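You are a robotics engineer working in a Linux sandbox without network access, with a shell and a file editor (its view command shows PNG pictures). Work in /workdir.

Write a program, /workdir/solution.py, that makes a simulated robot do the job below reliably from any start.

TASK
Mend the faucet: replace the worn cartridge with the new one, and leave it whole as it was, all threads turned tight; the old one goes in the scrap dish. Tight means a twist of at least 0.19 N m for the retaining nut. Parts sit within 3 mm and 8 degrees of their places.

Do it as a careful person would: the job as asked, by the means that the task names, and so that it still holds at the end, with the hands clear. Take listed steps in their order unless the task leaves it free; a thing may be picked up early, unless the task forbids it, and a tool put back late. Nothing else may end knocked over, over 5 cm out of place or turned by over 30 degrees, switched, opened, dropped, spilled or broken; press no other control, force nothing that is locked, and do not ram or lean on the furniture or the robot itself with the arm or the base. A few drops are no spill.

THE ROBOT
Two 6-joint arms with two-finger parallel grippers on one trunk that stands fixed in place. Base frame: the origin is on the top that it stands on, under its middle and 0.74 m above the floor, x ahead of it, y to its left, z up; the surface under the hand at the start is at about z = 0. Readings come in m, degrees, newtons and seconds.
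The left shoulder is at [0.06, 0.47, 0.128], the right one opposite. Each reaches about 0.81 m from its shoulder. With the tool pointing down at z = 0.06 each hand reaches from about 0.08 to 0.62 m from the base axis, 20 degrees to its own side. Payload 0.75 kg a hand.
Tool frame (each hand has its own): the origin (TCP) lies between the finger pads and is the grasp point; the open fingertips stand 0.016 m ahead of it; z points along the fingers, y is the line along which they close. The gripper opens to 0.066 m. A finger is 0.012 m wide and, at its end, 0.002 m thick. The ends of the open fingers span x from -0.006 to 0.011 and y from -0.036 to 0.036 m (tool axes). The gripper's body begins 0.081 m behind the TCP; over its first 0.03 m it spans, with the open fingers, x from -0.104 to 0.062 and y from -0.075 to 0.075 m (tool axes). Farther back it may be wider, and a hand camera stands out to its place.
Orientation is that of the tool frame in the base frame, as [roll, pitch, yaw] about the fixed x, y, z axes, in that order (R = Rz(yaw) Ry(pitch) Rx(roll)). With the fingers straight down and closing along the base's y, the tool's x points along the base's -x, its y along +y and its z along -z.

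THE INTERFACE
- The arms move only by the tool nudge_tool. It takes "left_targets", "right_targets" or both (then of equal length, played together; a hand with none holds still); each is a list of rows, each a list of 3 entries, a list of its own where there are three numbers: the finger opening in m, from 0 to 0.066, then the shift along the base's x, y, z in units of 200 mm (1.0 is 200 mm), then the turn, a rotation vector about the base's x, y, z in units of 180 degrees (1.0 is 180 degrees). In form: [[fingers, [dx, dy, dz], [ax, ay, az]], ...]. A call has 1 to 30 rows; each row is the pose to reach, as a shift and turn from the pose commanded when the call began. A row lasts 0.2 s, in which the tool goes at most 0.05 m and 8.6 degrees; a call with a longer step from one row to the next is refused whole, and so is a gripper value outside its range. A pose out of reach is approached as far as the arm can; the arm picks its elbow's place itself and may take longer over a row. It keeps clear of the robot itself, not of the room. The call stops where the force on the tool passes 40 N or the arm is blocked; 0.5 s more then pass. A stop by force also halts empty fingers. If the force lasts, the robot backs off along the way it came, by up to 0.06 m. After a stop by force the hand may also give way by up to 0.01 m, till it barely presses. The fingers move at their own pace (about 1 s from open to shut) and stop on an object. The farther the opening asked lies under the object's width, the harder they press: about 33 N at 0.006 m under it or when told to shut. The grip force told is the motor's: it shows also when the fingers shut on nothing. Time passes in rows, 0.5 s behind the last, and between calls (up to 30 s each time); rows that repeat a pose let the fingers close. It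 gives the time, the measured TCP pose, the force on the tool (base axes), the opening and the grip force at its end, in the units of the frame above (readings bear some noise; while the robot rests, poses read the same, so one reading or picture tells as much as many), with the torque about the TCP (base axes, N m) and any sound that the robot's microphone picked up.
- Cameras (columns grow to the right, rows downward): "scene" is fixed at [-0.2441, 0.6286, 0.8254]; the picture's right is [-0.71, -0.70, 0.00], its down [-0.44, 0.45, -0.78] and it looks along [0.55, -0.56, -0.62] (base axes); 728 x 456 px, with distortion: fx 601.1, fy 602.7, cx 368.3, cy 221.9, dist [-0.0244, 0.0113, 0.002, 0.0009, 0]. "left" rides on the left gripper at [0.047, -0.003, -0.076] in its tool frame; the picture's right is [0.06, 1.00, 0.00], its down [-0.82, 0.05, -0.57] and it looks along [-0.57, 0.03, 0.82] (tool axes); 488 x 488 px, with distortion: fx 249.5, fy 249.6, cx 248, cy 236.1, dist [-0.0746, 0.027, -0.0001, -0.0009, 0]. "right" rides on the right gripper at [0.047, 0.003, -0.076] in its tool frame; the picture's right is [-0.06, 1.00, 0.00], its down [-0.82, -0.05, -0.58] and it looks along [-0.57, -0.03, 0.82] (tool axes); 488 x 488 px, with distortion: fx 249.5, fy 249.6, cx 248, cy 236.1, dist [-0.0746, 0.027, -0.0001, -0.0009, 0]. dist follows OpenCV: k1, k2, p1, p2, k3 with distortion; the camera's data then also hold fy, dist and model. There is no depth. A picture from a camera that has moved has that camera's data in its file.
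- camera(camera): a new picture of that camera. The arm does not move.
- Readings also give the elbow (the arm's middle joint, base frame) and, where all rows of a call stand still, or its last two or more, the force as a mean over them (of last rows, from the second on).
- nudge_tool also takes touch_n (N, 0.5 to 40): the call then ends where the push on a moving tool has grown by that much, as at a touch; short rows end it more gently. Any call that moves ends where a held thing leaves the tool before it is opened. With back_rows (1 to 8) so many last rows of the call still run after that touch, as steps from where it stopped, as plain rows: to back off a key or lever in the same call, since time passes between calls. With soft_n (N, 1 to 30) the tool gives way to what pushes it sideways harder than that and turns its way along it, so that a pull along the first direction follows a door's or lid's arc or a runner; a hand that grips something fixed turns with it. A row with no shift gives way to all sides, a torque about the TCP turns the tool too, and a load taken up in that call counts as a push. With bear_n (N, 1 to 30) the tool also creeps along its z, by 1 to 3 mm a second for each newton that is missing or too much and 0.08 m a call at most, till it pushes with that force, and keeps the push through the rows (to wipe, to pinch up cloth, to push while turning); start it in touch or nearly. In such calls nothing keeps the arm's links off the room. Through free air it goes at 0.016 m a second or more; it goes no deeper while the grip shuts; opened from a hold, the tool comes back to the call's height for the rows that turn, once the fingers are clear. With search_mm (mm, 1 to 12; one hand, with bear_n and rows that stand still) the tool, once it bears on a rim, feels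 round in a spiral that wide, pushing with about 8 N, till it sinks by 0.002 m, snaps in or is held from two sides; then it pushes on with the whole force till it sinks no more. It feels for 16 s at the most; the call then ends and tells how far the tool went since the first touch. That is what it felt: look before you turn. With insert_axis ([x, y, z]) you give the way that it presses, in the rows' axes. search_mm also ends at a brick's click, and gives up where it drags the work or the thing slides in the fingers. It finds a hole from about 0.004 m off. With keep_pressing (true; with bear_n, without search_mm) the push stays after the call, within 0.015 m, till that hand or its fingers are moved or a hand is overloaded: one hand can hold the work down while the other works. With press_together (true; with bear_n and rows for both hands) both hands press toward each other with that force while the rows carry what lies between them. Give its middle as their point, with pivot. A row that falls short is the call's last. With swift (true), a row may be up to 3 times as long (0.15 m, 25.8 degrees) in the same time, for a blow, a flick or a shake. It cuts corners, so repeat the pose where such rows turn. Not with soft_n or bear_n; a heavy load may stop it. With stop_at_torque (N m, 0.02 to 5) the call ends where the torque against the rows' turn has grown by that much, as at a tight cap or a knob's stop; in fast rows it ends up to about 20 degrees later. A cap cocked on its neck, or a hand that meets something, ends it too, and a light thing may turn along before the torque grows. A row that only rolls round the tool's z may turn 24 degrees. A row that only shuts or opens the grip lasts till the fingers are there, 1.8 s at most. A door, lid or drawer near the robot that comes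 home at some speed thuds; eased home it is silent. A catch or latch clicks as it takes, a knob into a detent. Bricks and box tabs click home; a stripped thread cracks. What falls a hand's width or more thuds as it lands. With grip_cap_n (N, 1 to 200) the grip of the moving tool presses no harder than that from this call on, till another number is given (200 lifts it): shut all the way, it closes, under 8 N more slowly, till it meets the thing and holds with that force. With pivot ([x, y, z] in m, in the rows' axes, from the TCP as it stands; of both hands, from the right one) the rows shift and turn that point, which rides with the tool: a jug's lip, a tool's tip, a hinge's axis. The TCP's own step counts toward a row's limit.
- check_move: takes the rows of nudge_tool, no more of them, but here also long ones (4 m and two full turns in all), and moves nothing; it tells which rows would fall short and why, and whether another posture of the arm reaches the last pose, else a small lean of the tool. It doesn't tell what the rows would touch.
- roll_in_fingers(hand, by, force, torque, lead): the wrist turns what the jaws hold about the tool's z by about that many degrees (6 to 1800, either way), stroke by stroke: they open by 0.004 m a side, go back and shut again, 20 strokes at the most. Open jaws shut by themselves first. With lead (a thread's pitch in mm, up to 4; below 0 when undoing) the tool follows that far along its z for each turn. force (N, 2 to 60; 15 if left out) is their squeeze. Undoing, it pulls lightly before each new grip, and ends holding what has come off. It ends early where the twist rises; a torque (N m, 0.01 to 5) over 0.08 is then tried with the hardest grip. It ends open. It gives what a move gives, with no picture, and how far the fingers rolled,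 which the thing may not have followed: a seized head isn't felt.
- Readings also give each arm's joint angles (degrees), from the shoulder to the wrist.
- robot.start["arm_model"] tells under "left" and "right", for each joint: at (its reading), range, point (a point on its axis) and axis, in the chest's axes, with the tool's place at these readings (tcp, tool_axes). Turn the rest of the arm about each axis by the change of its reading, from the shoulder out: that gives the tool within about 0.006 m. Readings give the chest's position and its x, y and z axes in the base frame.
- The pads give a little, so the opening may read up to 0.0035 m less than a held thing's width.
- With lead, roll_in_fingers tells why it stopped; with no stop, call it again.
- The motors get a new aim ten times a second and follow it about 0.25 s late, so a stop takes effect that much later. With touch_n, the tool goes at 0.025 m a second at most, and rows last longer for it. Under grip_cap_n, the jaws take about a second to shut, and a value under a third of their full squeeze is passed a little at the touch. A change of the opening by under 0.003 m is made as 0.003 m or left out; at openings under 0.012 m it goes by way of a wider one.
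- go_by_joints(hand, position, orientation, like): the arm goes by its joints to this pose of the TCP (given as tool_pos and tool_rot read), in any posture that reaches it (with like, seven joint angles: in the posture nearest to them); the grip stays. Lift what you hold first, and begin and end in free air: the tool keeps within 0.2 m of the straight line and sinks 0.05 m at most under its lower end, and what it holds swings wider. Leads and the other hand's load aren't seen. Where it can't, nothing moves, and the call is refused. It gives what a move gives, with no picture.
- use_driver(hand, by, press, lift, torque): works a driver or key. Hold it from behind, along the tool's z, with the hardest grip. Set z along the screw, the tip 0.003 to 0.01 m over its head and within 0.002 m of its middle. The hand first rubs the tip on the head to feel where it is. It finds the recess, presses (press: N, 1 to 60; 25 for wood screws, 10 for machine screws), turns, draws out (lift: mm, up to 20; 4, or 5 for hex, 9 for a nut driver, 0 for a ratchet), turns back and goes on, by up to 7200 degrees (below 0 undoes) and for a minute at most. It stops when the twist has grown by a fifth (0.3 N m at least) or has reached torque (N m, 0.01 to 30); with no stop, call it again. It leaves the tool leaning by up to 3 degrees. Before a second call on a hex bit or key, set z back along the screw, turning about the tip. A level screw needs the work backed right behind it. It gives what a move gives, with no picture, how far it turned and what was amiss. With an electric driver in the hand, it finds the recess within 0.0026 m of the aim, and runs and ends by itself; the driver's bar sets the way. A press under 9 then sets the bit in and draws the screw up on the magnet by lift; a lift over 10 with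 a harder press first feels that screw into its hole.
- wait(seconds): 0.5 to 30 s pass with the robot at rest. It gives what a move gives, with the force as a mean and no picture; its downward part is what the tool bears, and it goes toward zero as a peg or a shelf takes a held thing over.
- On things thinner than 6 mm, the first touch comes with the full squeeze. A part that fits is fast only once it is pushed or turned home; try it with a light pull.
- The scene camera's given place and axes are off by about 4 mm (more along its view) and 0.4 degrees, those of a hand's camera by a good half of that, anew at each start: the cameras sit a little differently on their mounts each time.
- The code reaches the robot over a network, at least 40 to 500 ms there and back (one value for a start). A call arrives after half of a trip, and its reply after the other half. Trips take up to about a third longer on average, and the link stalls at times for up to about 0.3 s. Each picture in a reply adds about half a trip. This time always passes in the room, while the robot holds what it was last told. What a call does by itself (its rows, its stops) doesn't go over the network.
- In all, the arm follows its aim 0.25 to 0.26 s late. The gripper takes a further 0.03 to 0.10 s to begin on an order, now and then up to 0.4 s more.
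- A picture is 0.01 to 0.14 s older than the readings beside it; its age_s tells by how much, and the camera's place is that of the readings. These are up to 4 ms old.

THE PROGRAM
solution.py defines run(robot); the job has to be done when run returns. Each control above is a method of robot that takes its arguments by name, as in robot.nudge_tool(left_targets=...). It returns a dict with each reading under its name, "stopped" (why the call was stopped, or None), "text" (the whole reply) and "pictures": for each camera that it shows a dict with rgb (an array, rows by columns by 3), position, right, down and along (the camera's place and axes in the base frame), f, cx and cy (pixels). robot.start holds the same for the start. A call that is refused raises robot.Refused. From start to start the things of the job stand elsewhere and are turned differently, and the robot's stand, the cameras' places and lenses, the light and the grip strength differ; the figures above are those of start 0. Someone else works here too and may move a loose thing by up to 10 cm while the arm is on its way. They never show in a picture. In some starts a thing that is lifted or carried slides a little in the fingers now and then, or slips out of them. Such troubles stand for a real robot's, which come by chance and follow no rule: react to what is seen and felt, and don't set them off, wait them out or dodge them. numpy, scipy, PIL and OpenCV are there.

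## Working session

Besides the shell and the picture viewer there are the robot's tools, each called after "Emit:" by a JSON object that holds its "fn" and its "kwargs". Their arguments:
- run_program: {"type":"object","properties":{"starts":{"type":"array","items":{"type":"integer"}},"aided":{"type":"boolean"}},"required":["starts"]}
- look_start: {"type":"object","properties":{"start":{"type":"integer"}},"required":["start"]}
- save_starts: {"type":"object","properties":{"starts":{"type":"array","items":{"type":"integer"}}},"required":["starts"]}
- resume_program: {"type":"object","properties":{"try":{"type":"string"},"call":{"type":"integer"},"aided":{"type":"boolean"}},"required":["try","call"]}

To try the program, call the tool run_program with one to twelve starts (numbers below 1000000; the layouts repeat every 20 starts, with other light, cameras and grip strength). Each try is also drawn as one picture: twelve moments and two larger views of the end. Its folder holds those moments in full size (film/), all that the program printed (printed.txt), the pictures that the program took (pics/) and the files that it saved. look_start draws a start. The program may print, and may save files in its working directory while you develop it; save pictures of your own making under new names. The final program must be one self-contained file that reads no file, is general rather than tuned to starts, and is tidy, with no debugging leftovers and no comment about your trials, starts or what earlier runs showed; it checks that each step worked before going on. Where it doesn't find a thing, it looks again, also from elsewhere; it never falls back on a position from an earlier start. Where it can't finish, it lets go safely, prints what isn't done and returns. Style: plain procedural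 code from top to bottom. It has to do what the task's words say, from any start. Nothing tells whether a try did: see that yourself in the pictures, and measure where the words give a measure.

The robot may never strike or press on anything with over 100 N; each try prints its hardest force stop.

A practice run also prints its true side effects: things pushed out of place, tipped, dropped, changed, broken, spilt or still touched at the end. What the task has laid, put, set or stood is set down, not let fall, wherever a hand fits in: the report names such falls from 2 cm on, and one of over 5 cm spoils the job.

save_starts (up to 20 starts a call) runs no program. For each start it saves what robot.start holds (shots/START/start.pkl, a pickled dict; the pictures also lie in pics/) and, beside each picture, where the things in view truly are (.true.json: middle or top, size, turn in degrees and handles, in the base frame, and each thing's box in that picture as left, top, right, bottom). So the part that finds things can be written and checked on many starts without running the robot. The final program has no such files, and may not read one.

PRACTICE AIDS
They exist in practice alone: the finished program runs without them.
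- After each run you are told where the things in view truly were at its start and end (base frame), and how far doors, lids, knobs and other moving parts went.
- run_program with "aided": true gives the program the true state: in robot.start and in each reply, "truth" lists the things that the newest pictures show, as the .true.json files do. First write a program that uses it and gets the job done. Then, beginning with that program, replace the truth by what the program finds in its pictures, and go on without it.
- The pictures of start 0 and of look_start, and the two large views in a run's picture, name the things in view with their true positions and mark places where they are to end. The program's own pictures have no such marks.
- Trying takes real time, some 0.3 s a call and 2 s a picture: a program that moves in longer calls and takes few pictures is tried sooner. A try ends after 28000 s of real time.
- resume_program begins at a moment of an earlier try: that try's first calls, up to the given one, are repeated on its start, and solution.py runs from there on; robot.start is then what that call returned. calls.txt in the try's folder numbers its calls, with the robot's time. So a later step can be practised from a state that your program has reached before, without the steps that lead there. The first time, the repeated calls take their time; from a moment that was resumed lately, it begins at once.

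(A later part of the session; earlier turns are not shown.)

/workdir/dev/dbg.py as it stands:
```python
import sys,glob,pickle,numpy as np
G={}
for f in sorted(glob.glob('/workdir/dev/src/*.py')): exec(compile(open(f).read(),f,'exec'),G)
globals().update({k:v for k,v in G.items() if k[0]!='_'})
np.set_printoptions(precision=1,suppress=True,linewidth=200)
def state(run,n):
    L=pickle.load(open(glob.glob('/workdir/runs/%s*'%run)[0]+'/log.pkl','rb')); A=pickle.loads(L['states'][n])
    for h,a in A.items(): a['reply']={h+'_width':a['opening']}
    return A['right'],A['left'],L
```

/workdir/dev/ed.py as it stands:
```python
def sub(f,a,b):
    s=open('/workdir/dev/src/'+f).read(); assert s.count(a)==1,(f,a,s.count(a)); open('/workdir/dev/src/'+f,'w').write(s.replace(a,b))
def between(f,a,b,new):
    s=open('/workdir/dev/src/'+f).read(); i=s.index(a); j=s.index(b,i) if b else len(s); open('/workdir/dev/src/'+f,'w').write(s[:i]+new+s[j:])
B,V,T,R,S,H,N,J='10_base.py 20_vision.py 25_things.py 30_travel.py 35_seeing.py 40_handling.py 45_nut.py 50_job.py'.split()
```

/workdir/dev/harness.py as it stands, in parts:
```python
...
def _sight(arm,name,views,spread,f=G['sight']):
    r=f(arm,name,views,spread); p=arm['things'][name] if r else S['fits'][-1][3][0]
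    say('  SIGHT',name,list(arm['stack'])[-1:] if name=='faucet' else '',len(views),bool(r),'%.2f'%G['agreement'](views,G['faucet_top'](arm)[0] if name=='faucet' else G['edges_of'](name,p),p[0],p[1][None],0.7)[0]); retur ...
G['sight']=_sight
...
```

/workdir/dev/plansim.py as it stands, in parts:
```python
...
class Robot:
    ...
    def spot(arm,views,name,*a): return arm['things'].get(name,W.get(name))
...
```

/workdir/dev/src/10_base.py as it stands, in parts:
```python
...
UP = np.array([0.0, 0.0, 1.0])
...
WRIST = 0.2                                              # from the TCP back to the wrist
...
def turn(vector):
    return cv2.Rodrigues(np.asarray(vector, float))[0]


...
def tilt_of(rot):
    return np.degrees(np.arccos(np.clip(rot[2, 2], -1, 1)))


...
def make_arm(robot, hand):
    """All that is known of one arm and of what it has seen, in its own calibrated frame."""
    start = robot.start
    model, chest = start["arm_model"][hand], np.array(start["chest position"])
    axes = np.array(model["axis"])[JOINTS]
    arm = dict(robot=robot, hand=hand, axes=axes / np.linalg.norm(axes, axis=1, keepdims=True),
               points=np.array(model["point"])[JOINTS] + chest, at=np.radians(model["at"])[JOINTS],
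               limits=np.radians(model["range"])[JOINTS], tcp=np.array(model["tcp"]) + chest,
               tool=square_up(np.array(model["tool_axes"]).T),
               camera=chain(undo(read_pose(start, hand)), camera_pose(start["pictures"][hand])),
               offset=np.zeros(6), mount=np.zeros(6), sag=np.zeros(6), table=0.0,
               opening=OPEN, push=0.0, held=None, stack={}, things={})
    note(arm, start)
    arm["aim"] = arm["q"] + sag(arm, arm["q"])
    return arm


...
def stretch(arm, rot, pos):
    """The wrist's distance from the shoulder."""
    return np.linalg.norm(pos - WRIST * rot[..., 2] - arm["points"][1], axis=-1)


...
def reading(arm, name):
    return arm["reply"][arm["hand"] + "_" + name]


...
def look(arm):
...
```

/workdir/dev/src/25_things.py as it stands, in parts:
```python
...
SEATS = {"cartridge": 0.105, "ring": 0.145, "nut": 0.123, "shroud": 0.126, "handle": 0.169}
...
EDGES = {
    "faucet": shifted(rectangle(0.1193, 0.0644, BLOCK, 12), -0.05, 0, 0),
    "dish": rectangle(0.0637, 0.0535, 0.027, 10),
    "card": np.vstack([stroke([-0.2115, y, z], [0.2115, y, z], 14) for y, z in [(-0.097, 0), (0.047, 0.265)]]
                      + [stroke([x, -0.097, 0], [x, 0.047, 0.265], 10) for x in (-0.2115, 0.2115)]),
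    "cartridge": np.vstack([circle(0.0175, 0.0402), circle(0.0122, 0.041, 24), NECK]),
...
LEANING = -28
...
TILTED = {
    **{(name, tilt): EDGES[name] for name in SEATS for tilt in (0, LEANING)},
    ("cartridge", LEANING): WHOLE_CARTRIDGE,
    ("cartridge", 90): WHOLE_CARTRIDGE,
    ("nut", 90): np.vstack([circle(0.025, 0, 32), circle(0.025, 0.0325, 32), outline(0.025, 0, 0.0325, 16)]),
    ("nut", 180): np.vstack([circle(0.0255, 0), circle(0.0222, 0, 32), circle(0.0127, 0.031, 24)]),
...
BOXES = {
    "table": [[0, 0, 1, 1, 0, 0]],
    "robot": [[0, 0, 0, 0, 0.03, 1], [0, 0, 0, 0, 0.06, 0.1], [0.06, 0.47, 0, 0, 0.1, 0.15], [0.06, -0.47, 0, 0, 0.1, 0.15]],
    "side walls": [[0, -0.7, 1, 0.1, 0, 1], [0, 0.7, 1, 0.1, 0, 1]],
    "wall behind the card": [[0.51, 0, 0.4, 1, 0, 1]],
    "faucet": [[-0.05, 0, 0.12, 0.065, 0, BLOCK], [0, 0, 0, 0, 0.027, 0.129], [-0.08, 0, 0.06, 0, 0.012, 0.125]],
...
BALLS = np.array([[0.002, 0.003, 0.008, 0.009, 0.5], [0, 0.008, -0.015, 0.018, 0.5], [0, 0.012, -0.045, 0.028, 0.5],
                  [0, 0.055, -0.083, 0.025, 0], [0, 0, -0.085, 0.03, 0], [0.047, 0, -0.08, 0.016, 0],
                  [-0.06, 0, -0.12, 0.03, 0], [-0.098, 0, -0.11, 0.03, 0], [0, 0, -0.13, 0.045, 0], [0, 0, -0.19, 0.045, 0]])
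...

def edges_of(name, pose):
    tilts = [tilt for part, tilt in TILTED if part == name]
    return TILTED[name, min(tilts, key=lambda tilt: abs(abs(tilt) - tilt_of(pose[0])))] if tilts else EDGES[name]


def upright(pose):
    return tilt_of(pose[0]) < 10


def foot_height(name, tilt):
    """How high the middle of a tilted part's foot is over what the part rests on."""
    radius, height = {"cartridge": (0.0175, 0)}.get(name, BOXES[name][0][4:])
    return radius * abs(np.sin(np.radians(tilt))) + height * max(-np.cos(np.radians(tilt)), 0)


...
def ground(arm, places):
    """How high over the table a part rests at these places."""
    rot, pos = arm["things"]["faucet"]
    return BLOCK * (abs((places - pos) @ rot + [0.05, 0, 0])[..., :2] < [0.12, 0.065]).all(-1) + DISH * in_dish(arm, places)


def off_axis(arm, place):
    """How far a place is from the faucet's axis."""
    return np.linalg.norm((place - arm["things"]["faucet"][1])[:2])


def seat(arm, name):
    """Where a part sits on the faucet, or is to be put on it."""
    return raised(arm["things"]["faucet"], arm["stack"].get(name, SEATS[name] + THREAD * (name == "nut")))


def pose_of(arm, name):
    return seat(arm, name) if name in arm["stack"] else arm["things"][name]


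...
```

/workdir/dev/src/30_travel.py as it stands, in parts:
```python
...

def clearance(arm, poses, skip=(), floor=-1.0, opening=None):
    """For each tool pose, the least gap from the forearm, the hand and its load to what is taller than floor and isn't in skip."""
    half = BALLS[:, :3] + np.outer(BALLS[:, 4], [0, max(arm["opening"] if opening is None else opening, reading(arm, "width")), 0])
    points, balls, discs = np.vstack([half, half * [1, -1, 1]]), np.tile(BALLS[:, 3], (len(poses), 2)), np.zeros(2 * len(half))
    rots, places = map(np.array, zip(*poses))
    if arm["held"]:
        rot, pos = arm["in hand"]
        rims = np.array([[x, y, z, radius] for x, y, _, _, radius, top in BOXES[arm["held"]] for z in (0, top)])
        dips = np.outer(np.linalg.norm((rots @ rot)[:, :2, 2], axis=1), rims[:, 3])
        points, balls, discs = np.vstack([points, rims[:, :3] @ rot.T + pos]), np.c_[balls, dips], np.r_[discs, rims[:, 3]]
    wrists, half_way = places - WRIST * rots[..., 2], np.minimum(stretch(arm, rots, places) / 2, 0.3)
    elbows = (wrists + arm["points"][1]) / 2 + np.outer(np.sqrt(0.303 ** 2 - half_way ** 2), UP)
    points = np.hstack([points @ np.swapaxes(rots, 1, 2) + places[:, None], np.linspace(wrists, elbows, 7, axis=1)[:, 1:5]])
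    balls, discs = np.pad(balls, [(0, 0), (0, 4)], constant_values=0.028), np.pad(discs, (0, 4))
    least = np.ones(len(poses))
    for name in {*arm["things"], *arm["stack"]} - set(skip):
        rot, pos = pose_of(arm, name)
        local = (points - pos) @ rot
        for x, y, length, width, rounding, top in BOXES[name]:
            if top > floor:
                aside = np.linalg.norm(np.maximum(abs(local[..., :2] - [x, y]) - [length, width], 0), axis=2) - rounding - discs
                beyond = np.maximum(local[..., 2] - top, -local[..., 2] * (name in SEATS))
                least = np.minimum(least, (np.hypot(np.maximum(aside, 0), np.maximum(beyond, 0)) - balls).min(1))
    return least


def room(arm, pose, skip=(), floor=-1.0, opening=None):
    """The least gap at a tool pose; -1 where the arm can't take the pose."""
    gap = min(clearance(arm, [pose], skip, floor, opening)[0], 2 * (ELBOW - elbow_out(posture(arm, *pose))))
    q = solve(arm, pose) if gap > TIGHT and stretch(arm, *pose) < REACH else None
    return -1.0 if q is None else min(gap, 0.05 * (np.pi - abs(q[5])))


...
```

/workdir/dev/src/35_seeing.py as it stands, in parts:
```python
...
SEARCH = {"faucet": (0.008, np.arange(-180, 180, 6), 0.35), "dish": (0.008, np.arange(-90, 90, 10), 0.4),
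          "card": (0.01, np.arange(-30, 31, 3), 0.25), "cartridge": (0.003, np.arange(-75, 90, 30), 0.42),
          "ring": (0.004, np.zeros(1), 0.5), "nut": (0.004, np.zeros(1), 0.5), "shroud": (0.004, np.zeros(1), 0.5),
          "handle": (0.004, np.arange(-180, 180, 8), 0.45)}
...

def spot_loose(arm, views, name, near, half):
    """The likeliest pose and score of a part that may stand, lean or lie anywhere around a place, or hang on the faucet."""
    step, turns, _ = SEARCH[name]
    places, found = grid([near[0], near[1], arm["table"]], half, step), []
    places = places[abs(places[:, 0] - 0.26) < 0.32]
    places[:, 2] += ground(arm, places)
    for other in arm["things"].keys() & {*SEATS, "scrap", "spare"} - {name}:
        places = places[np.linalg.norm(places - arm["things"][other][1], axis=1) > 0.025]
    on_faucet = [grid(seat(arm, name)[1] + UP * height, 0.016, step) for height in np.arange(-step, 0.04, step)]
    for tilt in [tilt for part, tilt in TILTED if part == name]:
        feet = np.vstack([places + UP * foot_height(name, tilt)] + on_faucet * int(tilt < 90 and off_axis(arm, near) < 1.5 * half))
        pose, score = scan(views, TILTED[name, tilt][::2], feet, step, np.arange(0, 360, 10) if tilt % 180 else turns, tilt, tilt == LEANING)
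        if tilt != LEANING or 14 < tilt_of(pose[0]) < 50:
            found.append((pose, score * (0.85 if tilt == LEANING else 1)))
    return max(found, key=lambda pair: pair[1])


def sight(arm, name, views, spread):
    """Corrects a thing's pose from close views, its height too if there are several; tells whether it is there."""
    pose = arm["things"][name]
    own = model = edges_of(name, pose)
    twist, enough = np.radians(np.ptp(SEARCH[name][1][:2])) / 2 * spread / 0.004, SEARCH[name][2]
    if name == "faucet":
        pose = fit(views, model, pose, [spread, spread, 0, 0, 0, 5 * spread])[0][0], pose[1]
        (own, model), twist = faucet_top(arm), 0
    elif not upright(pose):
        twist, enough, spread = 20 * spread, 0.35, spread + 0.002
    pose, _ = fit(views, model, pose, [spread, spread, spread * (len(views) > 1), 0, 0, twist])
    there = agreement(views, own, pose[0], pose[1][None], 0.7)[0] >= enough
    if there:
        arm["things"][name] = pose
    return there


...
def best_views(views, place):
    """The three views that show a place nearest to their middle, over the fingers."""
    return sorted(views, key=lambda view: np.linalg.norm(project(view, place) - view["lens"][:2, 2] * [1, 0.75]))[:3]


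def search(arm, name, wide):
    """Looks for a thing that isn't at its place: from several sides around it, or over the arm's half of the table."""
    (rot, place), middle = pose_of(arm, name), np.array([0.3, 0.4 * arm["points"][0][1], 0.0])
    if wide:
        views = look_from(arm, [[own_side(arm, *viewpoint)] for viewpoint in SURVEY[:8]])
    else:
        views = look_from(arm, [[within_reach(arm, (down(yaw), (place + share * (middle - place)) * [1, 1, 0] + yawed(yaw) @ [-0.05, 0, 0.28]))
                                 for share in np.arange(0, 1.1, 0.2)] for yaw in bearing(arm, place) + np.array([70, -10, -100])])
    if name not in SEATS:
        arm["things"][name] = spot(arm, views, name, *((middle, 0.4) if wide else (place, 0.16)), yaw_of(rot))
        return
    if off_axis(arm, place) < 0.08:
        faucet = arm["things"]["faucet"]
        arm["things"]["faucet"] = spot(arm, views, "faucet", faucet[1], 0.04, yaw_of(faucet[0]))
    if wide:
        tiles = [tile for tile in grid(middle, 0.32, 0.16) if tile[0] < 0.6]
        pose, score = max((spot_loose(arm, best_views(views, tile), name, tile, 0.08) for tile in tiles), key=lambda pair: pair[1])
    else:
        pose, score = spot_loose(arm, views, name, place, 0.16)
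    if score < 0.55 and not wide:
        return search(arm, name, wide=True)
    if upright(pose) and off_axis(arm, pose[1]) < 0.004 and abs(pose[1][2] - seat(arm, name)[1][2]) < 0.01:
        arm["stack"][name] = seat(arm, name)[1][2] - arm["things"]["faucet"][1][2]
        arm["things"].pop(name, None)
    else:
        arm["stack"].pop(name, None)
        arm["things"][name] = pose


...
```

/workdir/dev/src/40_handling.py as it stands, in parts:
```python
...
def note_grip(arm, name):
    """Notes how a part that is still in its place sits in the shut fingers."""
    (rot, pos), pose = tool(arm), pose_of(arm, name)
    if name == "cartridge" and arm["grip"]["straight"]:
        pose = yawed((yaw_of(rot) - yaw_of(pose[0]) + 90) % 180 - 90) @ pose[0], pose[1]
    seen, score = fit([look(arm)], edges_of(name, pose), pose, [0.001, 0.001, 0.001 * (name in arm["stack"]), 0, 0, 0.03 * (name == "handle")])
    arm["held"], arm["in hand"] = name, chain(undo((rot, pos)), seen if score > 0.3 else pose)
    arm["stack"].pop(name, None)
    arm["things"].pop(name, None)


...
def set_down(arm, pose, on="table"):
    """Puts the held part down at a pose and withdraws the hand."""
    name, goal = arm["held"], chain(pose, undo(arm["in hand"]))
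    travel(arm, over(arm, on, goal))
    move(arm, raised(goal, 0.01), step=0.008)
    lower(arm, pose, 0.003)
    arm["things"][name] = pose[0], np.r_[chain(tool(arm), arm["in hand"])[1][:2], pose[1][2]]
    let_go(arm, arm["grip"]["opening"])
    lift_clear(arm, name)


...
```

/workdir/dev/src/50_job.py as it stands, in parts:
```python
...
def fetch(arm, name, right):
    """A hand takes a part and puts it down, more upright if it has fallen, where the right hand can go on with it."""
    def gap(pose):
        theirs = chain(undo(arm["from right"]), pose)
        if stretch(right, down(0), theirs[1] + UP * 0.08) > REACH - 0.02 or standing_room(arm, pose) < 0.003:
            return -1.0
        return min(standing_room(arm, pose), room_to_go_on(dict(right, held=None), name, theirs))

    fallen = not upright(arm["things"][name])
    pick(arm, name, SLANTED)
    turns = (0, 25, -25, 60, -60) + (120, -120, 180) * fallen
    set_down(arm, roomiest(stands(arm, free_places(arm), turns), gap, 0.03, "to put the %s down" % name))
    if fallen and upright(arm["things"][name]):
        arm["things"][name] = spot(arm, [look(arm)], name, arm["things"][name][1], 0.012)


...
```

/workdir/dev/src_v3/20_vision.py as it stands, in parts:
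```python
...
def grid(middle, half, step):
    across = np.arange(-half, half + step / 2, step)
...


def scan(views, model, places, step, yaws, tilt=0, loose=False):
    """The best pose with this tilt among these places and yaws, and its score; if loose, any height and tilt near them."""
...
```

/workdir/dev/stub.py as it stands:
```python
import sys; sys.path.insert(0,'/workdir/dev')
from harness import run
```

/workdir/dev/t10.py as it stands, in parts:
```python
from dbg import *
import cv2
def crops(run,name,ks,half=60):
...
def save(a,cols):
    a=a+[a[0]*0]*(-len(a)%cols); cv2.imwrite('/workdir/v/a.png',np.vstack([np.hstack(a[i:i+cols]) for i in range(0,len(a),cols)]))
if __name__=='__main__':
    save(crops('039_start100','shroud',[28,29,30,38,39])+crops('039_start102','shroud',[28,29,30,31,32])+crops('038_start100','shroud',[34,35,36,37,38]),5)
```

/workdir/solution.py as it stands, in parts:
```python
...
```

```bash
cd /workdir/dev; cp -r src src_v4; cat > /tmp/e1.py <<'EOF'
from ed import *
between(R,'def clearance(','def room(','''def distance(arm, points, names, floor=-1.0, discs=0.0):
    """How far points, or level discs around them, are from the named things, as far as these are taller than floor."""
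    least = np.ones(points.shape[:-1])
    for name in names:
        rot, pos = pose_of(arm, name)
        local = (points - pos) @ rot
        for x, y, length, width, rounding, top in BOXES[name]:
            if top > floor:
                aside = np.linalg.norm(np.maximum(abs(local[..., :2] - [x, y]) - [length, width], 0), axis=-1) - rounding - discs
                beyond = np.maximum(local[..., 2] - top, -local[..., 2] * (name in SEATS))
                least = np.minimum(least, np.hypot(np.maximum(aside, 0), np.maximum(beyond, 0)))
    return least


def clearance(arm, poses, skip=(), floor=-1.0, opening=None):
    """For each tool pose, the least gap from the forearm, the hand and its load to what is taller than floor and isn't in skip."""
    half = BALLS[:, :3] + np.outer(BALLS[:, 4], [0, max(arm["opening"] if opening is None else opening, reading(arm, "width")), 0])
    points, balls, discs = np.vstack([half, half * [1, -1, 1]]), np.tile(BALLS[:, 3], (len(poses), 2)), np.zeros(2 * len(half))
    rots, places = map(np.array, zip(*poses))
    if arm["held"]:
        rot, pos = arm["in hand"]
        rims = np.array([[x, y, z, radius] for x, y, _, _, radius, top in BOXES[arm["held"]] for z in (0, top)])
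        dips = np.outer(np.linalg.norm((rots @ rot)[:, :2, 2], axis=1), rims[:, 3])
        points, balls, discs = np.vstack([points, rims[:, :3] @ rot.T + pos]), np.c_[balls, dips], np.r_[discs, rims[:, 3]]
    wrists, half_way = places - WRIST * rots[..., 2], np.minimum(stretch(arm, rots, places) / 2, 0.3)
    elbows = (wrists + arm["points"][1]) / 2 + np.outer(np.sqrt(0.303 ** 2 - half_way ** 2), UP)
    points = np.hstack([points @ np.swapaxes(rots, 1, 2) + places[:, None], np.linspace(wrists, elbows, 7, axis=1)[:, 1:5]])
    gaps = distance(arm, points, {*arm["things"], *arm["stack"]} - set(skip), floor, np.pad(discs, (0, 4)))
    return (gaps - np.pad(balls, [(0, 0), (0, 4)], constant_values=0.028)).min(1)


''')
between(T,'def edges_of(','def upright(','''def edges_of(name, rot):
    """The edges of a thing that is turned like this, without those of its underside."""
    tilts = [tilt for part, tilt in TILTED if part == name]
    model = TILTED[name, min(tilts, key=lambda tilt: abs(abs(tilt) - tilt_of(rot)))] if tilts else EDGES[name]
    return model[model[:, :2] @ rot[2, :2] > -0.008] if tilt_of(rot) > 45 else model


''')
between(S,'def spot_loose(','def sight(','''def spot_loose(arm, views, name, near, half):
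    """The likeliest pose and score of a part that may stand, lean or lie anywhere around a place, or hang on the faucet."""
    step, turns, _ = SEARCH[name]
    places, found = grid([near[0], near[1], arm["table"]], half, step), [((np.eye(3), near), 0.0)]
    places[:, 2] += ground(arm, places)
    places = places[distance(arm, places + UP * 0.01, arm["things"].keys() - {name}) > 0.004]
    props = distance(arm, places + UP * 0.01, ("dish", "faucet")) < 0.035
    on_faucet = [grid(seat(arm, name)[1] + UP * height, 0.016, step) for height in np.arange(-step, 0.04, step)]
    for tilt in [tilt for part, tilt in TILTED if part == name]:
        feet = places[props | (tilt != LEANING)] + UP * foot_height(name, tilt)
        feet = np.vstack([feet] + on_faucet * int(tilt < 90 and off_axis(arm, near) < 1.5 * half))
        for place in arm["false"] if tilt else []:
            feet = feet[np.linalg.norm((feet - place)[:, :2], axis=1) > 0.02]
        if len(feet):
            model, yaws = edges_of(name, turn([0, np.radians(tilt), 0]))[::2], np.arange(0, 360, 10) if tilt % 180 else turns
            pose, score = scan(views, model, feet, step, yaws, tilt, tilt == LEANING)
            if tilt != LEANING or 14 < tilt_of(pose[0]) < 50:
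                found.append((pose, score * (0.85 if tilt == LEANING else 1)))
    return max(found, key=lambda pair: pair[1])


''')
sub(S,'own = model = edges_of(name, pose)','own = model = edges_of(name, pose[0])')
sub(S,'''        arm["things"][name] = pose
    return there''','''        arm["things"][name] = pose
    elif not upright(pose):
        arm["false"].append(pose[1])
    return there''')
sub(H,'edges_of(name, pose), pose, [0.001','edges_of(name, pose[0]), pose, [0.001')
sub(B,'stack={}, things={})','stack={}, things={}, false=[])')
EOF
python /tmp/e1.py 2>&1 || PYTHONPATH=. python /tmp/e1.py; sed -i "s/G\['edges_of'\](name,p)/G['edges_of'](name,p[0])/" harness.py; grep -n "edges_of" *.py src/*.py | cut -c1-120
for s in 100 102 103 101 130; do echo == $s; grep -n "search(\|STOP\| T " ../runs/039_start$s/log.txt | awk '/STOP/{print prev; print} /search/{print} {prev=$0}' | sed 's/  */ /g' | cut -c1-110 | head -16; done
```

```text
Traceback (most recent call last):
  File "/tmp/e1.py", line 1, in <module>
    from ed import *
ModuleNotFoundError: No module named 'ed'
harness.py:90:    say('  SIGHT',name,list(arm['stack'])[-1:] if name=='faucet' else '',len(views),bool(r),'%.2f'%G['agre
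src/25_things.py:84:def edges_of(name, rot):
src/35_seeing.py:57:            model, yaws = edges_of(name, turn([0, np.radians(tilt), 0]))[::2], np.arange(0, 360, 10)
src/35_seeing.py:67:    own = model = edges_of(name, pose[0])
src/40_handling.py:73:    seen, score = fit([look(arm)], edges_of(name, pose[0]), pose, [0.001, 0.001, 0.001 * (name in 
== 100
49: 73 T chrome shroud [0.191, -0.19, 0.03] -4.0 90 [-0.012, 0.071]
50: 75 STOP injected slip of the shroud
54: 78 search(shroud) right
62: 86 search(shroud) right
154: 109 search(shroud) right
162: 117 search(shroud) right
254: 140 search(shroud) right
346: 163 search(shroud) right
354: 171 search(shroud) right
448: 194 search(shroud) right
457: 202 search(shroud) right
555: 231 search(shroud) right
564: 239 search(shroud) right
657: 262 search(shroud) right
== 102
49: 75 T chrome shroud [0.293, -0.185, 0.03] -111.0 90 [-0.01, 0.069]
50: 77 STOP injected slip of the shroud
54: 80 search(shroud) right
75: 98 search(shroud) right
83: 106 search(shroud) right
177: 129 search(shroud) right
186: 137 search(shroud) right
279: 160 search(shroud) right
373: 183 search(shroud) right
382: 191 search(shroud) right
475: 215 search(shroud) right
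513: 257 search(shroud) right
521: 265 search(shroud) right
615: 288 search(shroud) right
627: 299 search(shroud) right
722: 322 search(shroud) right
== 103
129: 164 T pressure ring [0.232, -0.126, 0.004] -177.0 180 [0.0, 0.008]
130: 166 STOP injected slip of the ring
134: 169 search(ring) right
237: 281 T new cartridge [0.427, -0.002, 0.018] -35.0 90 [-0.001, 0.037]
238: 283 STOP injected slip of the cartridge
242: 286 search(cartridge) right
325: 381 T pressure ring [0.177, -0.247, 0.02] 96.0 90 [-0.004, 0.044]
326: 383 STOP injected slip of the ring
330: 386 search(ring) right
336: 394 search(ring) right
397: 427 search(ring) right
403: 436 search(ring) right
455: 460 search(ring) right
517: 496 search(ring) left
536: 521 search(ring) right
542: 529 search(ring) right
== 101
104: 143 T retaining nut [0.326, -0.23, 0.017] -38.0 0 [0.0, 0.033]
105: 145 STOP injected slip of the nut
109: 148 search(nut) right
153: 187 T pressure ring [0.29, -0.151, 0.037] 174.0 0 [0.033, 0.041]
154: 189 STOP injected slip of the ring
158: 192 search(ring) right
215: 258 T worn cartridge [0.278, -0.277, 0.035] -73.0 69 [0.003, 0.066]
216: 260 STOP injected slip of the cartridge
220: 263 search(cartridge) right
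227: 271 search(cartridge) right
302: 296 search(cartridge) left
309: 304 search(cartridge) left
433: 376 search(cartridge) right
440: 385 search(cartridge) right
517: 414 search(cartridge) right
524: 422 search(cartridge) right
== 130
105: 133 T faucet leaflet [0.499, -0.09, 0.133] -94.0 0 [0.0, 0.265]
106: 135 STOP injected slip of the nut
110: 138 search(nut) right
289: 328 T retaining nut [0.376, -0.398, 0.017] 143.0 0 [0.0, 0.033]
290: 330 STOP injected slip of the nut
294: 333 search(nut) right
352: 406 T retaining nut [0.241, -0.103, 0.14] 90.0 0 [0.123, 0.156]
353: 406 STOP stopped in row 18 (right hand): the torque grew by the amount asked; the commanded pose is now t
383: 432 T chrome shroud [0.126, -0.305, 0.017] -52.0 0 [0.0, 0.034]
384: 434 STOP injected slip of the shroud
388: 437 search(shroud) right
```

```bash
cd /workdir/dev; cat > t11.py <<'EOF'
"""Replays the logged searches' first look with the present code."""
from dbg import *
import cv2,re,sys
cv2.setNumThreads(1)
def load(v): return dict(v,rgb=cv2.imdecode(v['jpg'],1))
def replay(run,name,n0,n1,wide):
    right,left,L=state(run,n1); right['false']=[]
    views=[load(v) for v in L['views'] if n0<v['n']<=n1 and v['hand']=='right'][1:]
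    place=pose_of(right,name)[1]; middle=np.array([0.3,-0.188,0])
    t=[t for k,t in views[-1]['truth'].items() if name in k and (name!='cartridge' or t['tilt']>20)][0]
    if wide: pose,score=max((spot_loose(right,best_views(views,tile),name,tile,0.08) for tile in grid(middle,0.32,0.16) if tile[0]<0.6),key=lambda p:p[1])
    else: pose,score=spot_loose(right,views,name,place,0.16)
    print(run,name,n1,len(views),'wide' if wide else 'near','%.2f'%score,(pose[1]+0.017*pose[0][:,2])*1000,'tilt %.0f yaw %.0f'%(tilt_of(pose[0]),np.degrees(np.arctan2(pose[0][1,2],pose[0][0,2]))),'true',t['centre'],t['tilt'],t['yaw'],flush=True)
C=[('039_start100','shroud',78,86,0),('039_start100','shroud',86,106,1),('039_start102','shroud',80,88,0),('039_start102','shroud',98,106,0),('039_start131','cartridge',188,196,0),('039_start131','cartridge',196,216,1),('039_start101','cartridge',263,271,0),('039_start101','cartridge',271,291,1),('039_start103','cartridge',286,294,0)]
if __name__=='__main__':
    for c in C[int(sys.argv[1])::2]: replay(*c)
EOF
export OMP_NUM_THREADS=1; (timeout 560 python t11.py 0 > /tmp/a0.txt 2>&1 &) ; timeout 560 python t11.py 1 > /tmp/a1.txt 2>&1; sleep 20; cat /tmp/a0.txt /tmp/a1.txt
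```

```text
039_start100 shroud 86 3 near 0.59 [ 198.  -195.5   31.6] tilt 90 yaw 87 true [0.191, -0.19, 0.03] 90 -4.0
039_start102 shroud 88 3 near 0.70 [ 290.9 -188.5   29.1] tilt 90 yaw 157 true [0.293, -0.185, 0.03] 90 -111.0
039_start131 cartridge 196 3 near 0.43 [ 239.3 -109.6  114.2] tilt 29 yaw -63 true [0.11, -0.172, 0.018] 90 113.0
039_start101 cartridge 271 3 near 0.44 [ 276.  -298.5   22.1] tilt 90 yaw 103 true [0.278, -0.277, 0.035] 69 -73.0
039_start103 cartridge 294 3 near 0.93 [417.1 -25.5  21.4] tilt 90 yaw 55 true [0.427, -0.002, 0.018] 90 -35.0
039_start100 shroud 106 8 wide 0.61 [ 198.6 -195.5   31.6] tilt 90 yaw -96 true [0.191, -0.19, 0.03] 90 -4.0
039_start102 shroud 106 3 near 0.67 [ 289.7 -193.8   29.1] tilt 90 yaw 160 true [0.292, -0.191, 0.03] 90 -109.0
039_start131 cartridge 216 8 wide 0.47 [549.9 195.4  18.5] tilt 90 yaw 31 true [0.11, -0.172, 0.018] 90 113.0
039_start101 cartridge 291 8 wide 0.54 [ 275.9 -295.1   22.1] tilt 90 yaw 106 true [0.278, -0.277, 0.035] 69 -73.0
```

```bash
cd /workdir/dev; python - <<'EOF'
from t10 import *
save(crops('039_start131','worn',[40,41,42,47,48,49,50,51]),4)
EOF
```

```text
(no output)
```

View /workdir/v/a.png

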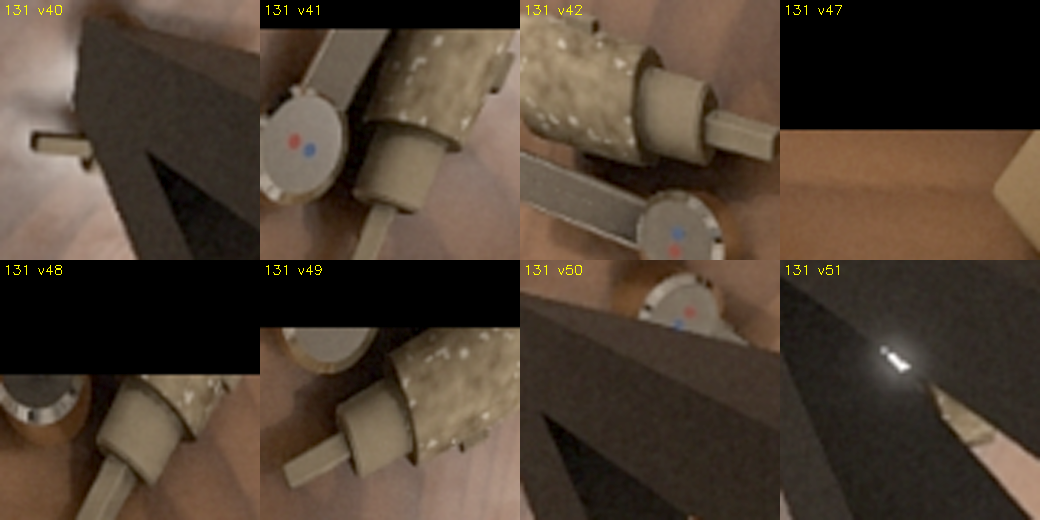

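```bash
cd /workdir/dev; cat > /tmp/e1.py <<'EOF'
from ed import *
sub(S,'pose, score = spot_loose(arm, views, name, place, 0.16)','pose, score = spot_loose(arm, views, name, place, 0.2)')
sub(J,'arm["things"][name] = spot(arm, [look(arm)], name, arm["things"][name][1], 0.012)','arm["things"][name] = spot_loose(arm, [look(arm)], name, arm["things"][name][1], 0.012)[0]')
EOF
PYTHONPATH=. python /tmp/e1.py; export OMP_NUM_THREADS=1; sed -i 's/spot_loose(right,views,name,place,0.16)/spot_loose(right,views,name,place,0.2)/' t11.py; (python -c "
from t11 import *
replay(*C[4])" &) ; timeout 550 python plansim.py 0 1 2>&1 | tail -25; cp stub.py ../solution.py
```

```text
039_start131 cartridge 196 3 near 0.43 [ 239.3 -109.6  114.2] tilt 29 yaw -63 true [0.11, -0.172, 0.018] 90 113.0
0 0  worst 29 over the dish 6s
1 0  worst 29 over the dish 6s
2 0  worst 20 to take the shroud 6s
3 0  worst 29 over the dish 4s
4 0  worst 28 to take the nut 4s
5 0  worst 28 to take the shroud 6s
6 0  worst 29 over the dish 7s
7 0  worst 27 to put the cartridge down 7s
8 0  worst 25 to put the cartridge down 9s
9 0  worst 18 to put the cartridge down 10s
10 0  worst 25 to take the nut 9s
11 0  worst 26 to take the nut 8s
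12 0  worst 20 to take the nut 8s
13 0  worst 28 to put the cartridge down 9s
14 0  worst 29 over the dish 5s
15 0  worst 11 for the ring 11s
16 0  worst 24 to take the nut 5s
17 0  worst 24 to put the cartridge down 8s
18 0  worst 27 to take the nut 11s
19 0  worst 29 over the dish 7s
```

Emit:
{"fn": "run_program", "kwargs": {"starts": [132,133,134,135,136,137], "aided": true}}

```text
start 132: the program ran to its end; ended at 823 s after 432 calls; force stops 0; side effects: none; picture: runs/040_start132/film.png
truly, at the start (base frame, m): faucet body middle [0.264, -0.057, 0.065], turned -47.0 degrees; new cartridge middle [0.382, 0.235, 0.042], turned -98.0 degrees; chrome shroud middle [0.298, -0.094, 0.143], turned -47.0 degrees; faucet handle middle [0.278, -0.073, 0.189], turned -47.0 degrees; worn cartridge middle [0.298, -0.094, 0.147], turned -47.0 degrees; scrap dish top [0.365, -0.339, 0.004], turned -61.0 degrees; scrap dish middle [0.365, -0.339, 0.014], turned -61.0 degrees
truly, at the end (base frame, m): faucet body middle [0.264, -0.057, 0.065], turned -47.0 degrees; new cartridge middle [0.298, -0.094, 0.147], turned -46.0 degrees; chrome shroud middle [0.298, -0.094, 0.143], turned -46.0 degrees; faucet handle middle [0.278, -0.073, 0.189], turned -47.0 degrees; worn cartridge middle [0.367, -0.339, 0.046], turned -157.0 degrees; scrap dish top [0.365, -0.339, 0.004], turned -61.0 degrees; scrap dish middle [0.365, -0.339, 0.014], turned -61.0 degrees
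The faucet is mended.
calls 432 real 460 s

start 133: the program ran to its end; ended at 706 s after 432 calls; force stops 0; side effects: none; picture: runs/040_start133/film.png
truly, at the start (base frame, m): faucet body middle [0.173, 0.032, 0.065], turned -71.0 degrees; new cartridge middle [0.265, 0.231, 0.042], turned -61.0 degrees; chrome shroud middle [0.189, -0.016, 0.143], turned -71.0 degrees; faucet handle middle [0.18, 0.012, 0.189], turned -71.0 degrees; scrap dish top [0.266, -0.305, 0.004], turned -109.0 degrees; scrap dish middle [0.266, -0.305, 0.014], turned -109.0 degrees; faucet leaflet middle [0.496, -0.04, 0.133], turned -93.0 degrees
truly, at the end (base frame, m): faucet body middle [0.173, 0.032, 0.065], turned -71.0 degrees; new cartridge middle [0.189, -0.015, 0.147], turned -72.0 degrees; chrome shroud middle [0.19, -0.015, 0.143], turned -64.0 degrees; faucet handle middle [0.18, 0.011, 0.189], turned -70.0 degrees; worn cartridge middle [0.268, -0.307, 0.046], turned -142.0 degrees; scrap dish top [0.266, -0.305, 0.004], turned -109.0 degrees; scrap dish middle [0.266, -0.305, 0.014], turned -109.0 degrees
The faucet is mended.
calls 432 real 410 s

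start 134: the program ran to its end; ended at 859 s after 474 calls; force stops 0; side effects: none; picture: runs/040_start134/film.png
truly, at the start (base frame, m): faucet body middle [0.232, -0.071, 0.065], turned -74.0 degrees; new cartridge middle [0.355, 0.231, 0.042], turned -110.0 degrees; chrome shroud middle [0.246, -0.119, 0.143], turned -74.0 degrees; faucet handle middle [0.238, -0.091, 0.189], turned -74.0 degrees; worn cartridge middle [0.246, -0.119, 0.147], turned -74.0 degrees; scrap dish top [0.4, -0.312, 0.004], turned -73.0 degrees; scrap dish middle [0.4, -0.312, 0.014], turned -73.0 degrees
truly, at the end (base frame, m): faucet body middle [0.195, 0.014, 0.065], turned -73.0 degrees; new cartridge middle [0.21, -0.034, 0.147], turned -74.0 degrees; chrome shroud middle [0.209, -0.035, 0.143], turned -73.0 degrees; faucet handle middle [0.202, -0.006, 0.189], turned -74.0 degrees; worn cartridge middle [0.402, -0.313, 0.046], turned -156.0 degrees; scrap dish top [0.4, -0.312, 0.004], turned -73.0 degrees; scrap dish middle [0.4, -0.312, 0.014], turned -73.0 degrees
Mishap: the shroud doesn't go onto its seat.
The faucet is mended.
calls 474 real 484 s

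start 135: the program ran to its end; ended at 871 s after 415 calls; force stops 0; side effects: none; picture: runs/040_start135/film.png
truly, at the start (base frame, m): faucet body middle [0.145, -0.081, 0.065], turned -96.0 degrees; new cartridge middle [0.172, 0.2, 0.042], turned -95.0 degrees; chrome shroud middle [0.14, -0.131, 0.143], turned -96.0 degrees; faucet handle middle [0.143, -0.102, 0.189], turned -96.0 degrees; worn cartridge middle [0.14, -0.131, 0.147], turned -96.0 degrees; scrap dish middle [0.199, -0.302, 0.014], turned -109.0 degrees
truly, at the end (base frame, m): faucet body middle [0.145, -0.081, 0.065], turned -96.0 degrees; new cartridge middle [0.14, -0.131, 0.147], turned -96.0 degrees; chrome shroud middle [0.14, -0.132, 0.143], turned -95.0 degrees; faucet handle middle [0.143, -0.102, 0.189], turned -96.0 degrees; worn cartridge middle [0.205, -0.289, 0.046], turned -129.0 degrees; scrap dish top [0.199, -0.302, 0.004], turned -109.0 degrees; scrap dish middle [0.199, -0.302, 0.014], turned -109.0 degrees; faucet leaflet middle [0.396, -0.037, 0.133], turned -87.0 degrees
The faucet is mended.
calls 415 real 459 s

start 136: the program ran to its end; ended at 713 s after 429 calls; force stops 0; side effects: none; picture: runs/040_start136/film.png
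truly, at the start (base frame, m): faucet body middle [0.225, -0.054, 0.065], turned -138.0 degrees; new cartridge middle [0.273, 0.232, 0.042], turned -84.0 degrees; chrome shroud middle [0.187, -0.088, 0.143], turned -138.0 degrees; faucet handle middle [0.209, -0.069, 0.189], turned -138.0 degrees; worn cartridge middle [0.187, -0.088, 0.147], turned -138.0 degrees; scrap dish top [0.298, -0.336, 0.004], turned -80.0 degrees; scrap dish middle [0.298, -0.336, 0.014], turned -80.0 degrees; faucet leaflet middle [0.501, -0.021, 0.133], turned -87.0 degrees
truly, at the end (base frame, m): faucet body middle [0.225, -0.054, 0.065], turned -138.0 degrees; new cartridge middle [0.188, -0.088, 0.147], turned -139.0 degrees; chrome shroud middle [0.187, -0.088, 0.143], turned -139.0 degrees; faucet handle middle [0.209, -0.069, 0.189], turned -139.0 degrees; worn cartridge middle [0.298, -0.337, 0.046], turned -151.0 degrees; scrap dish top [0.298, -0.336, 0.004], turned -80.0 degrees; scrap dish middle [0.298, -0.336, 0.014], turned -80.0 degrees
The faucet is mended.
calls 429 real 417 s

start 137: the program ran to its end; ended at 824 s after 444 calls; force stops 0; side effects: none; picture: runs/040_start137/film.png
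truly, at the start (base frame, m): faucet body middle [0.21, 0.063, 0.065], turned -83.0 degrees; new cartridge middle [0.236, 0.241, 0.042], turned -111.0 degrees; chrome shroud middle [0.216, 0.013, 0.143], turned -83.0 degrees; faucet handle middle [0.213, 0.042, 0.189], turned -83.0 degrees; worn cartridge middle [0.216, 0.013, 0.147], turned -83.0 degrees; scrap dish top [0.269, -0.34, 0.004], turned -71.0 degrees; faucet leaflet middle [0.487, -0.018, 0.133], turned -88.0 degrees; scrap dish middle [0.269, -0.34, 0.014], turned -71.0 degrees
truly, at the end (base frame, m): faucet body middle [0.21, 0.062, 0.065], turned -84.0 degrees; new cartridge middle [0.216, 0.012, 0.147], turned -84.0 degrees; chrome shroud middle [0.216, 0.012, 0.143], turned -83.0 degrees; retaining nut middle [0.216, 0.013, 0.14], turned -28.0 degrees; faucet handle middle [0.212, 0.041, 0.189], turned -83.0 degrees; worn cartridge middle [0.272, -0.341, 0.046], turned -148.0 degrees; scrap dish top [0.27, -0.34, 0.004], turned -71.0 degrees; scrap dish middle [0.27, -0.34, 0.014], turned -71.0 degrees
The faucet is mended.
calls 444 real 457 s
```

```bash
cd /workdir; grep -n " T faucet body\|!!\|ENTRY" runs/040_start134/log.txt | sed 's/  */ /g' | cut -c1-170; n=$(grep "Mishap" runs/040_start134/log.txt | awk '{print $1}'); awk -v a=$((n-22)) -v b=$((n+2)) '$1+0>=a && $1+0<=b' runs/040_start134/log.txt | sed 's/  */ /g' | cut -c1-170
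```

```text
179: 222 T faucet body [0.211, -0.02, 0.065] -74.0 0 [0.0, 0.129]
181: 223 T faucet body [0.196, 0.011, 0.065] -73.0 0 [0.0, 0.129]
184: 224 T faucet body [0.195, 0.014, 0.065] -73.0 0 [0.0, 0.129]
208: 252 ENTRY cartridge v53 true off [ 1.2 -0. ] est [ 0.4 -0. ] inhand [-0.8 0.5 79.7] dyaw 0.0 tilt 0 z 132.0 est 130.1
234: 282 ENTRY ring v59 true off [1.9 1.2] est [0.4 1. ] inhand [-0.5 0.2 17.7] dyaw -1.0 tilt 0 z 165.0 est 164.8
260: 307 ENTRY nut v65 true off [ 0.3 -0.3] est [ 0.1 -0.4] inhand [ 0.6 0.1 21.9] dyaw 48.0 tilt 0 z 157.0 est 157.4
324: 388 ENTRY shroud v71 true off [ 1.2 -0. ] est [-0.2 -0.3] inhand [ 0.5 -0.1 24.7] dyaw 0.0 tilt 0 z 162.0 est 161.4
326: 393 !! Mishap: the shroud doesn't go onto its seat.
355: 420 ENTRY shroud v76 true off [2.2 0.3] est [0.4 0.3] inhand [ 1.5 0.2 22.8] dyaw 1.0 tilt 1 z 161.0 est 161.5
381: 452 ENTRY handle v82 true off [-0.1 0.6] est [-1.3 -0. ] inhand [ 0.8 -0. 21.3] dyaw -1.0 tilt 0 z 193.0 est 193.6
391: 465 !! The faucet is mended.
 371 fit#67 v[67] 80 1.11 [ 399.9 -160.4 -0.2] y162.5 t[0. 0.] d [0.1 0.2 0. ] -0.0
 371 SIGHT shroud 1 True 1.11
 374 fit#68 v[67, 68] 80 1.27 [ 400.1 -160.6 -0.7] y162.5 t[0. 0.] d [ 0.3 -0.2 -0.6] -0.0
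 374 SIGHT shroud 2 True 1.27
 377 settle([ 400.1 -160.6 22.3] y162.5 t[0. 0.]) -> [ 399.9 -160.6 23.8] y162.7 t[ 0.2 -0.1] F[ 0. 0.7 -0.2] Mz -0.01 w 65.7
 378 fingers(0) -> 0.0582 [ 399.9 -160.4 23.8] y162.7 t[0.2 0. ] F[3.3 3.7 0.3] Mz 0.04 w 58.2
 379 fit#69 v[69] 80 1.40 [ 399.9 -161.5 -0.7] y162.5 t[0. 0.] d [-0.3 -0.9 0. ] -0.0
 380 H chrome shroud below TCP 6.8 tilt 0 z 0.025 w 58.2 
 380 lift_clear() -> [ 399.1 -162.1 48.8] y162.8 t[-0.1 -0.4] F[ 0.9 -0.1 -5. ] Mz 0.06 w 58.2
 380 mount() right
 382 travel([205.7 0.5 235.4] y-73.8 t[-0.1 0.2]) -> [205. 3. 236.] y-74.1 t[-1.5 -1.5] F[ -3.8 -11.2 -5.1] Mz -0.10 w 58.2
 383 fit#70 v[70] 48 0.52 [217.8 -35.7 -0.2] y-73.8 t[0. 0.] d [0. 1.7 0. ] 0.1
 383 fit#71 v[70] 136 1.38 [217.9 -36.8 -0.2] y-73.8 t[0. 0.] d [0.1 0.5 0. ] 0.0
 383 SIGHT faucet ['nut'] 1 True 1.31
 383 fit#72 v[70] 80 1.01 [204.5 1.9 211.2] y-74.3 t[1.4 1.7] d [-0.8 -0.9 -0.1] 0.0
 387 settle([217.8 -36.5 185.6] y-73.7 t[-0.1 0.2], 0.0005) -> [218. -36.2 186. ] y-73.5 t[-0.2 0.1] F[ 4.7 13. 2.1] Mz 0.00 w 58.2
 388 ENTRY shroud v71 true off [ 1.2 -0. ] est [-0.2 -0.3] inhand [ 0.5 -0.1 24.7] dyaw 0.0 tilt 0 z 162.0 est 161.4
 393 lower([217.9 -36.8 125.8] y-73.8 t[0. 0.], 0.005) -> 0.006958 [217.4 -35.5 157.5] y-73.4 t[0.1 1.1] F[1.3 6.7 3.9] Mz 0.02 w 58.2
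 393 !! Mishap: the shroud doesn't go onto its seat.
 393 free_hand() right
 394 lift_clear() -> [217.8 -34.3 240.1] y-73.4 t[0.2 1.2] F[ -3.9 -11.9 -6.8] Mz 0.05 w 58.2
 394 park() right
 394 set_down([ 260. -160. -0.2] y117.0 t[0. 0.]) right
```

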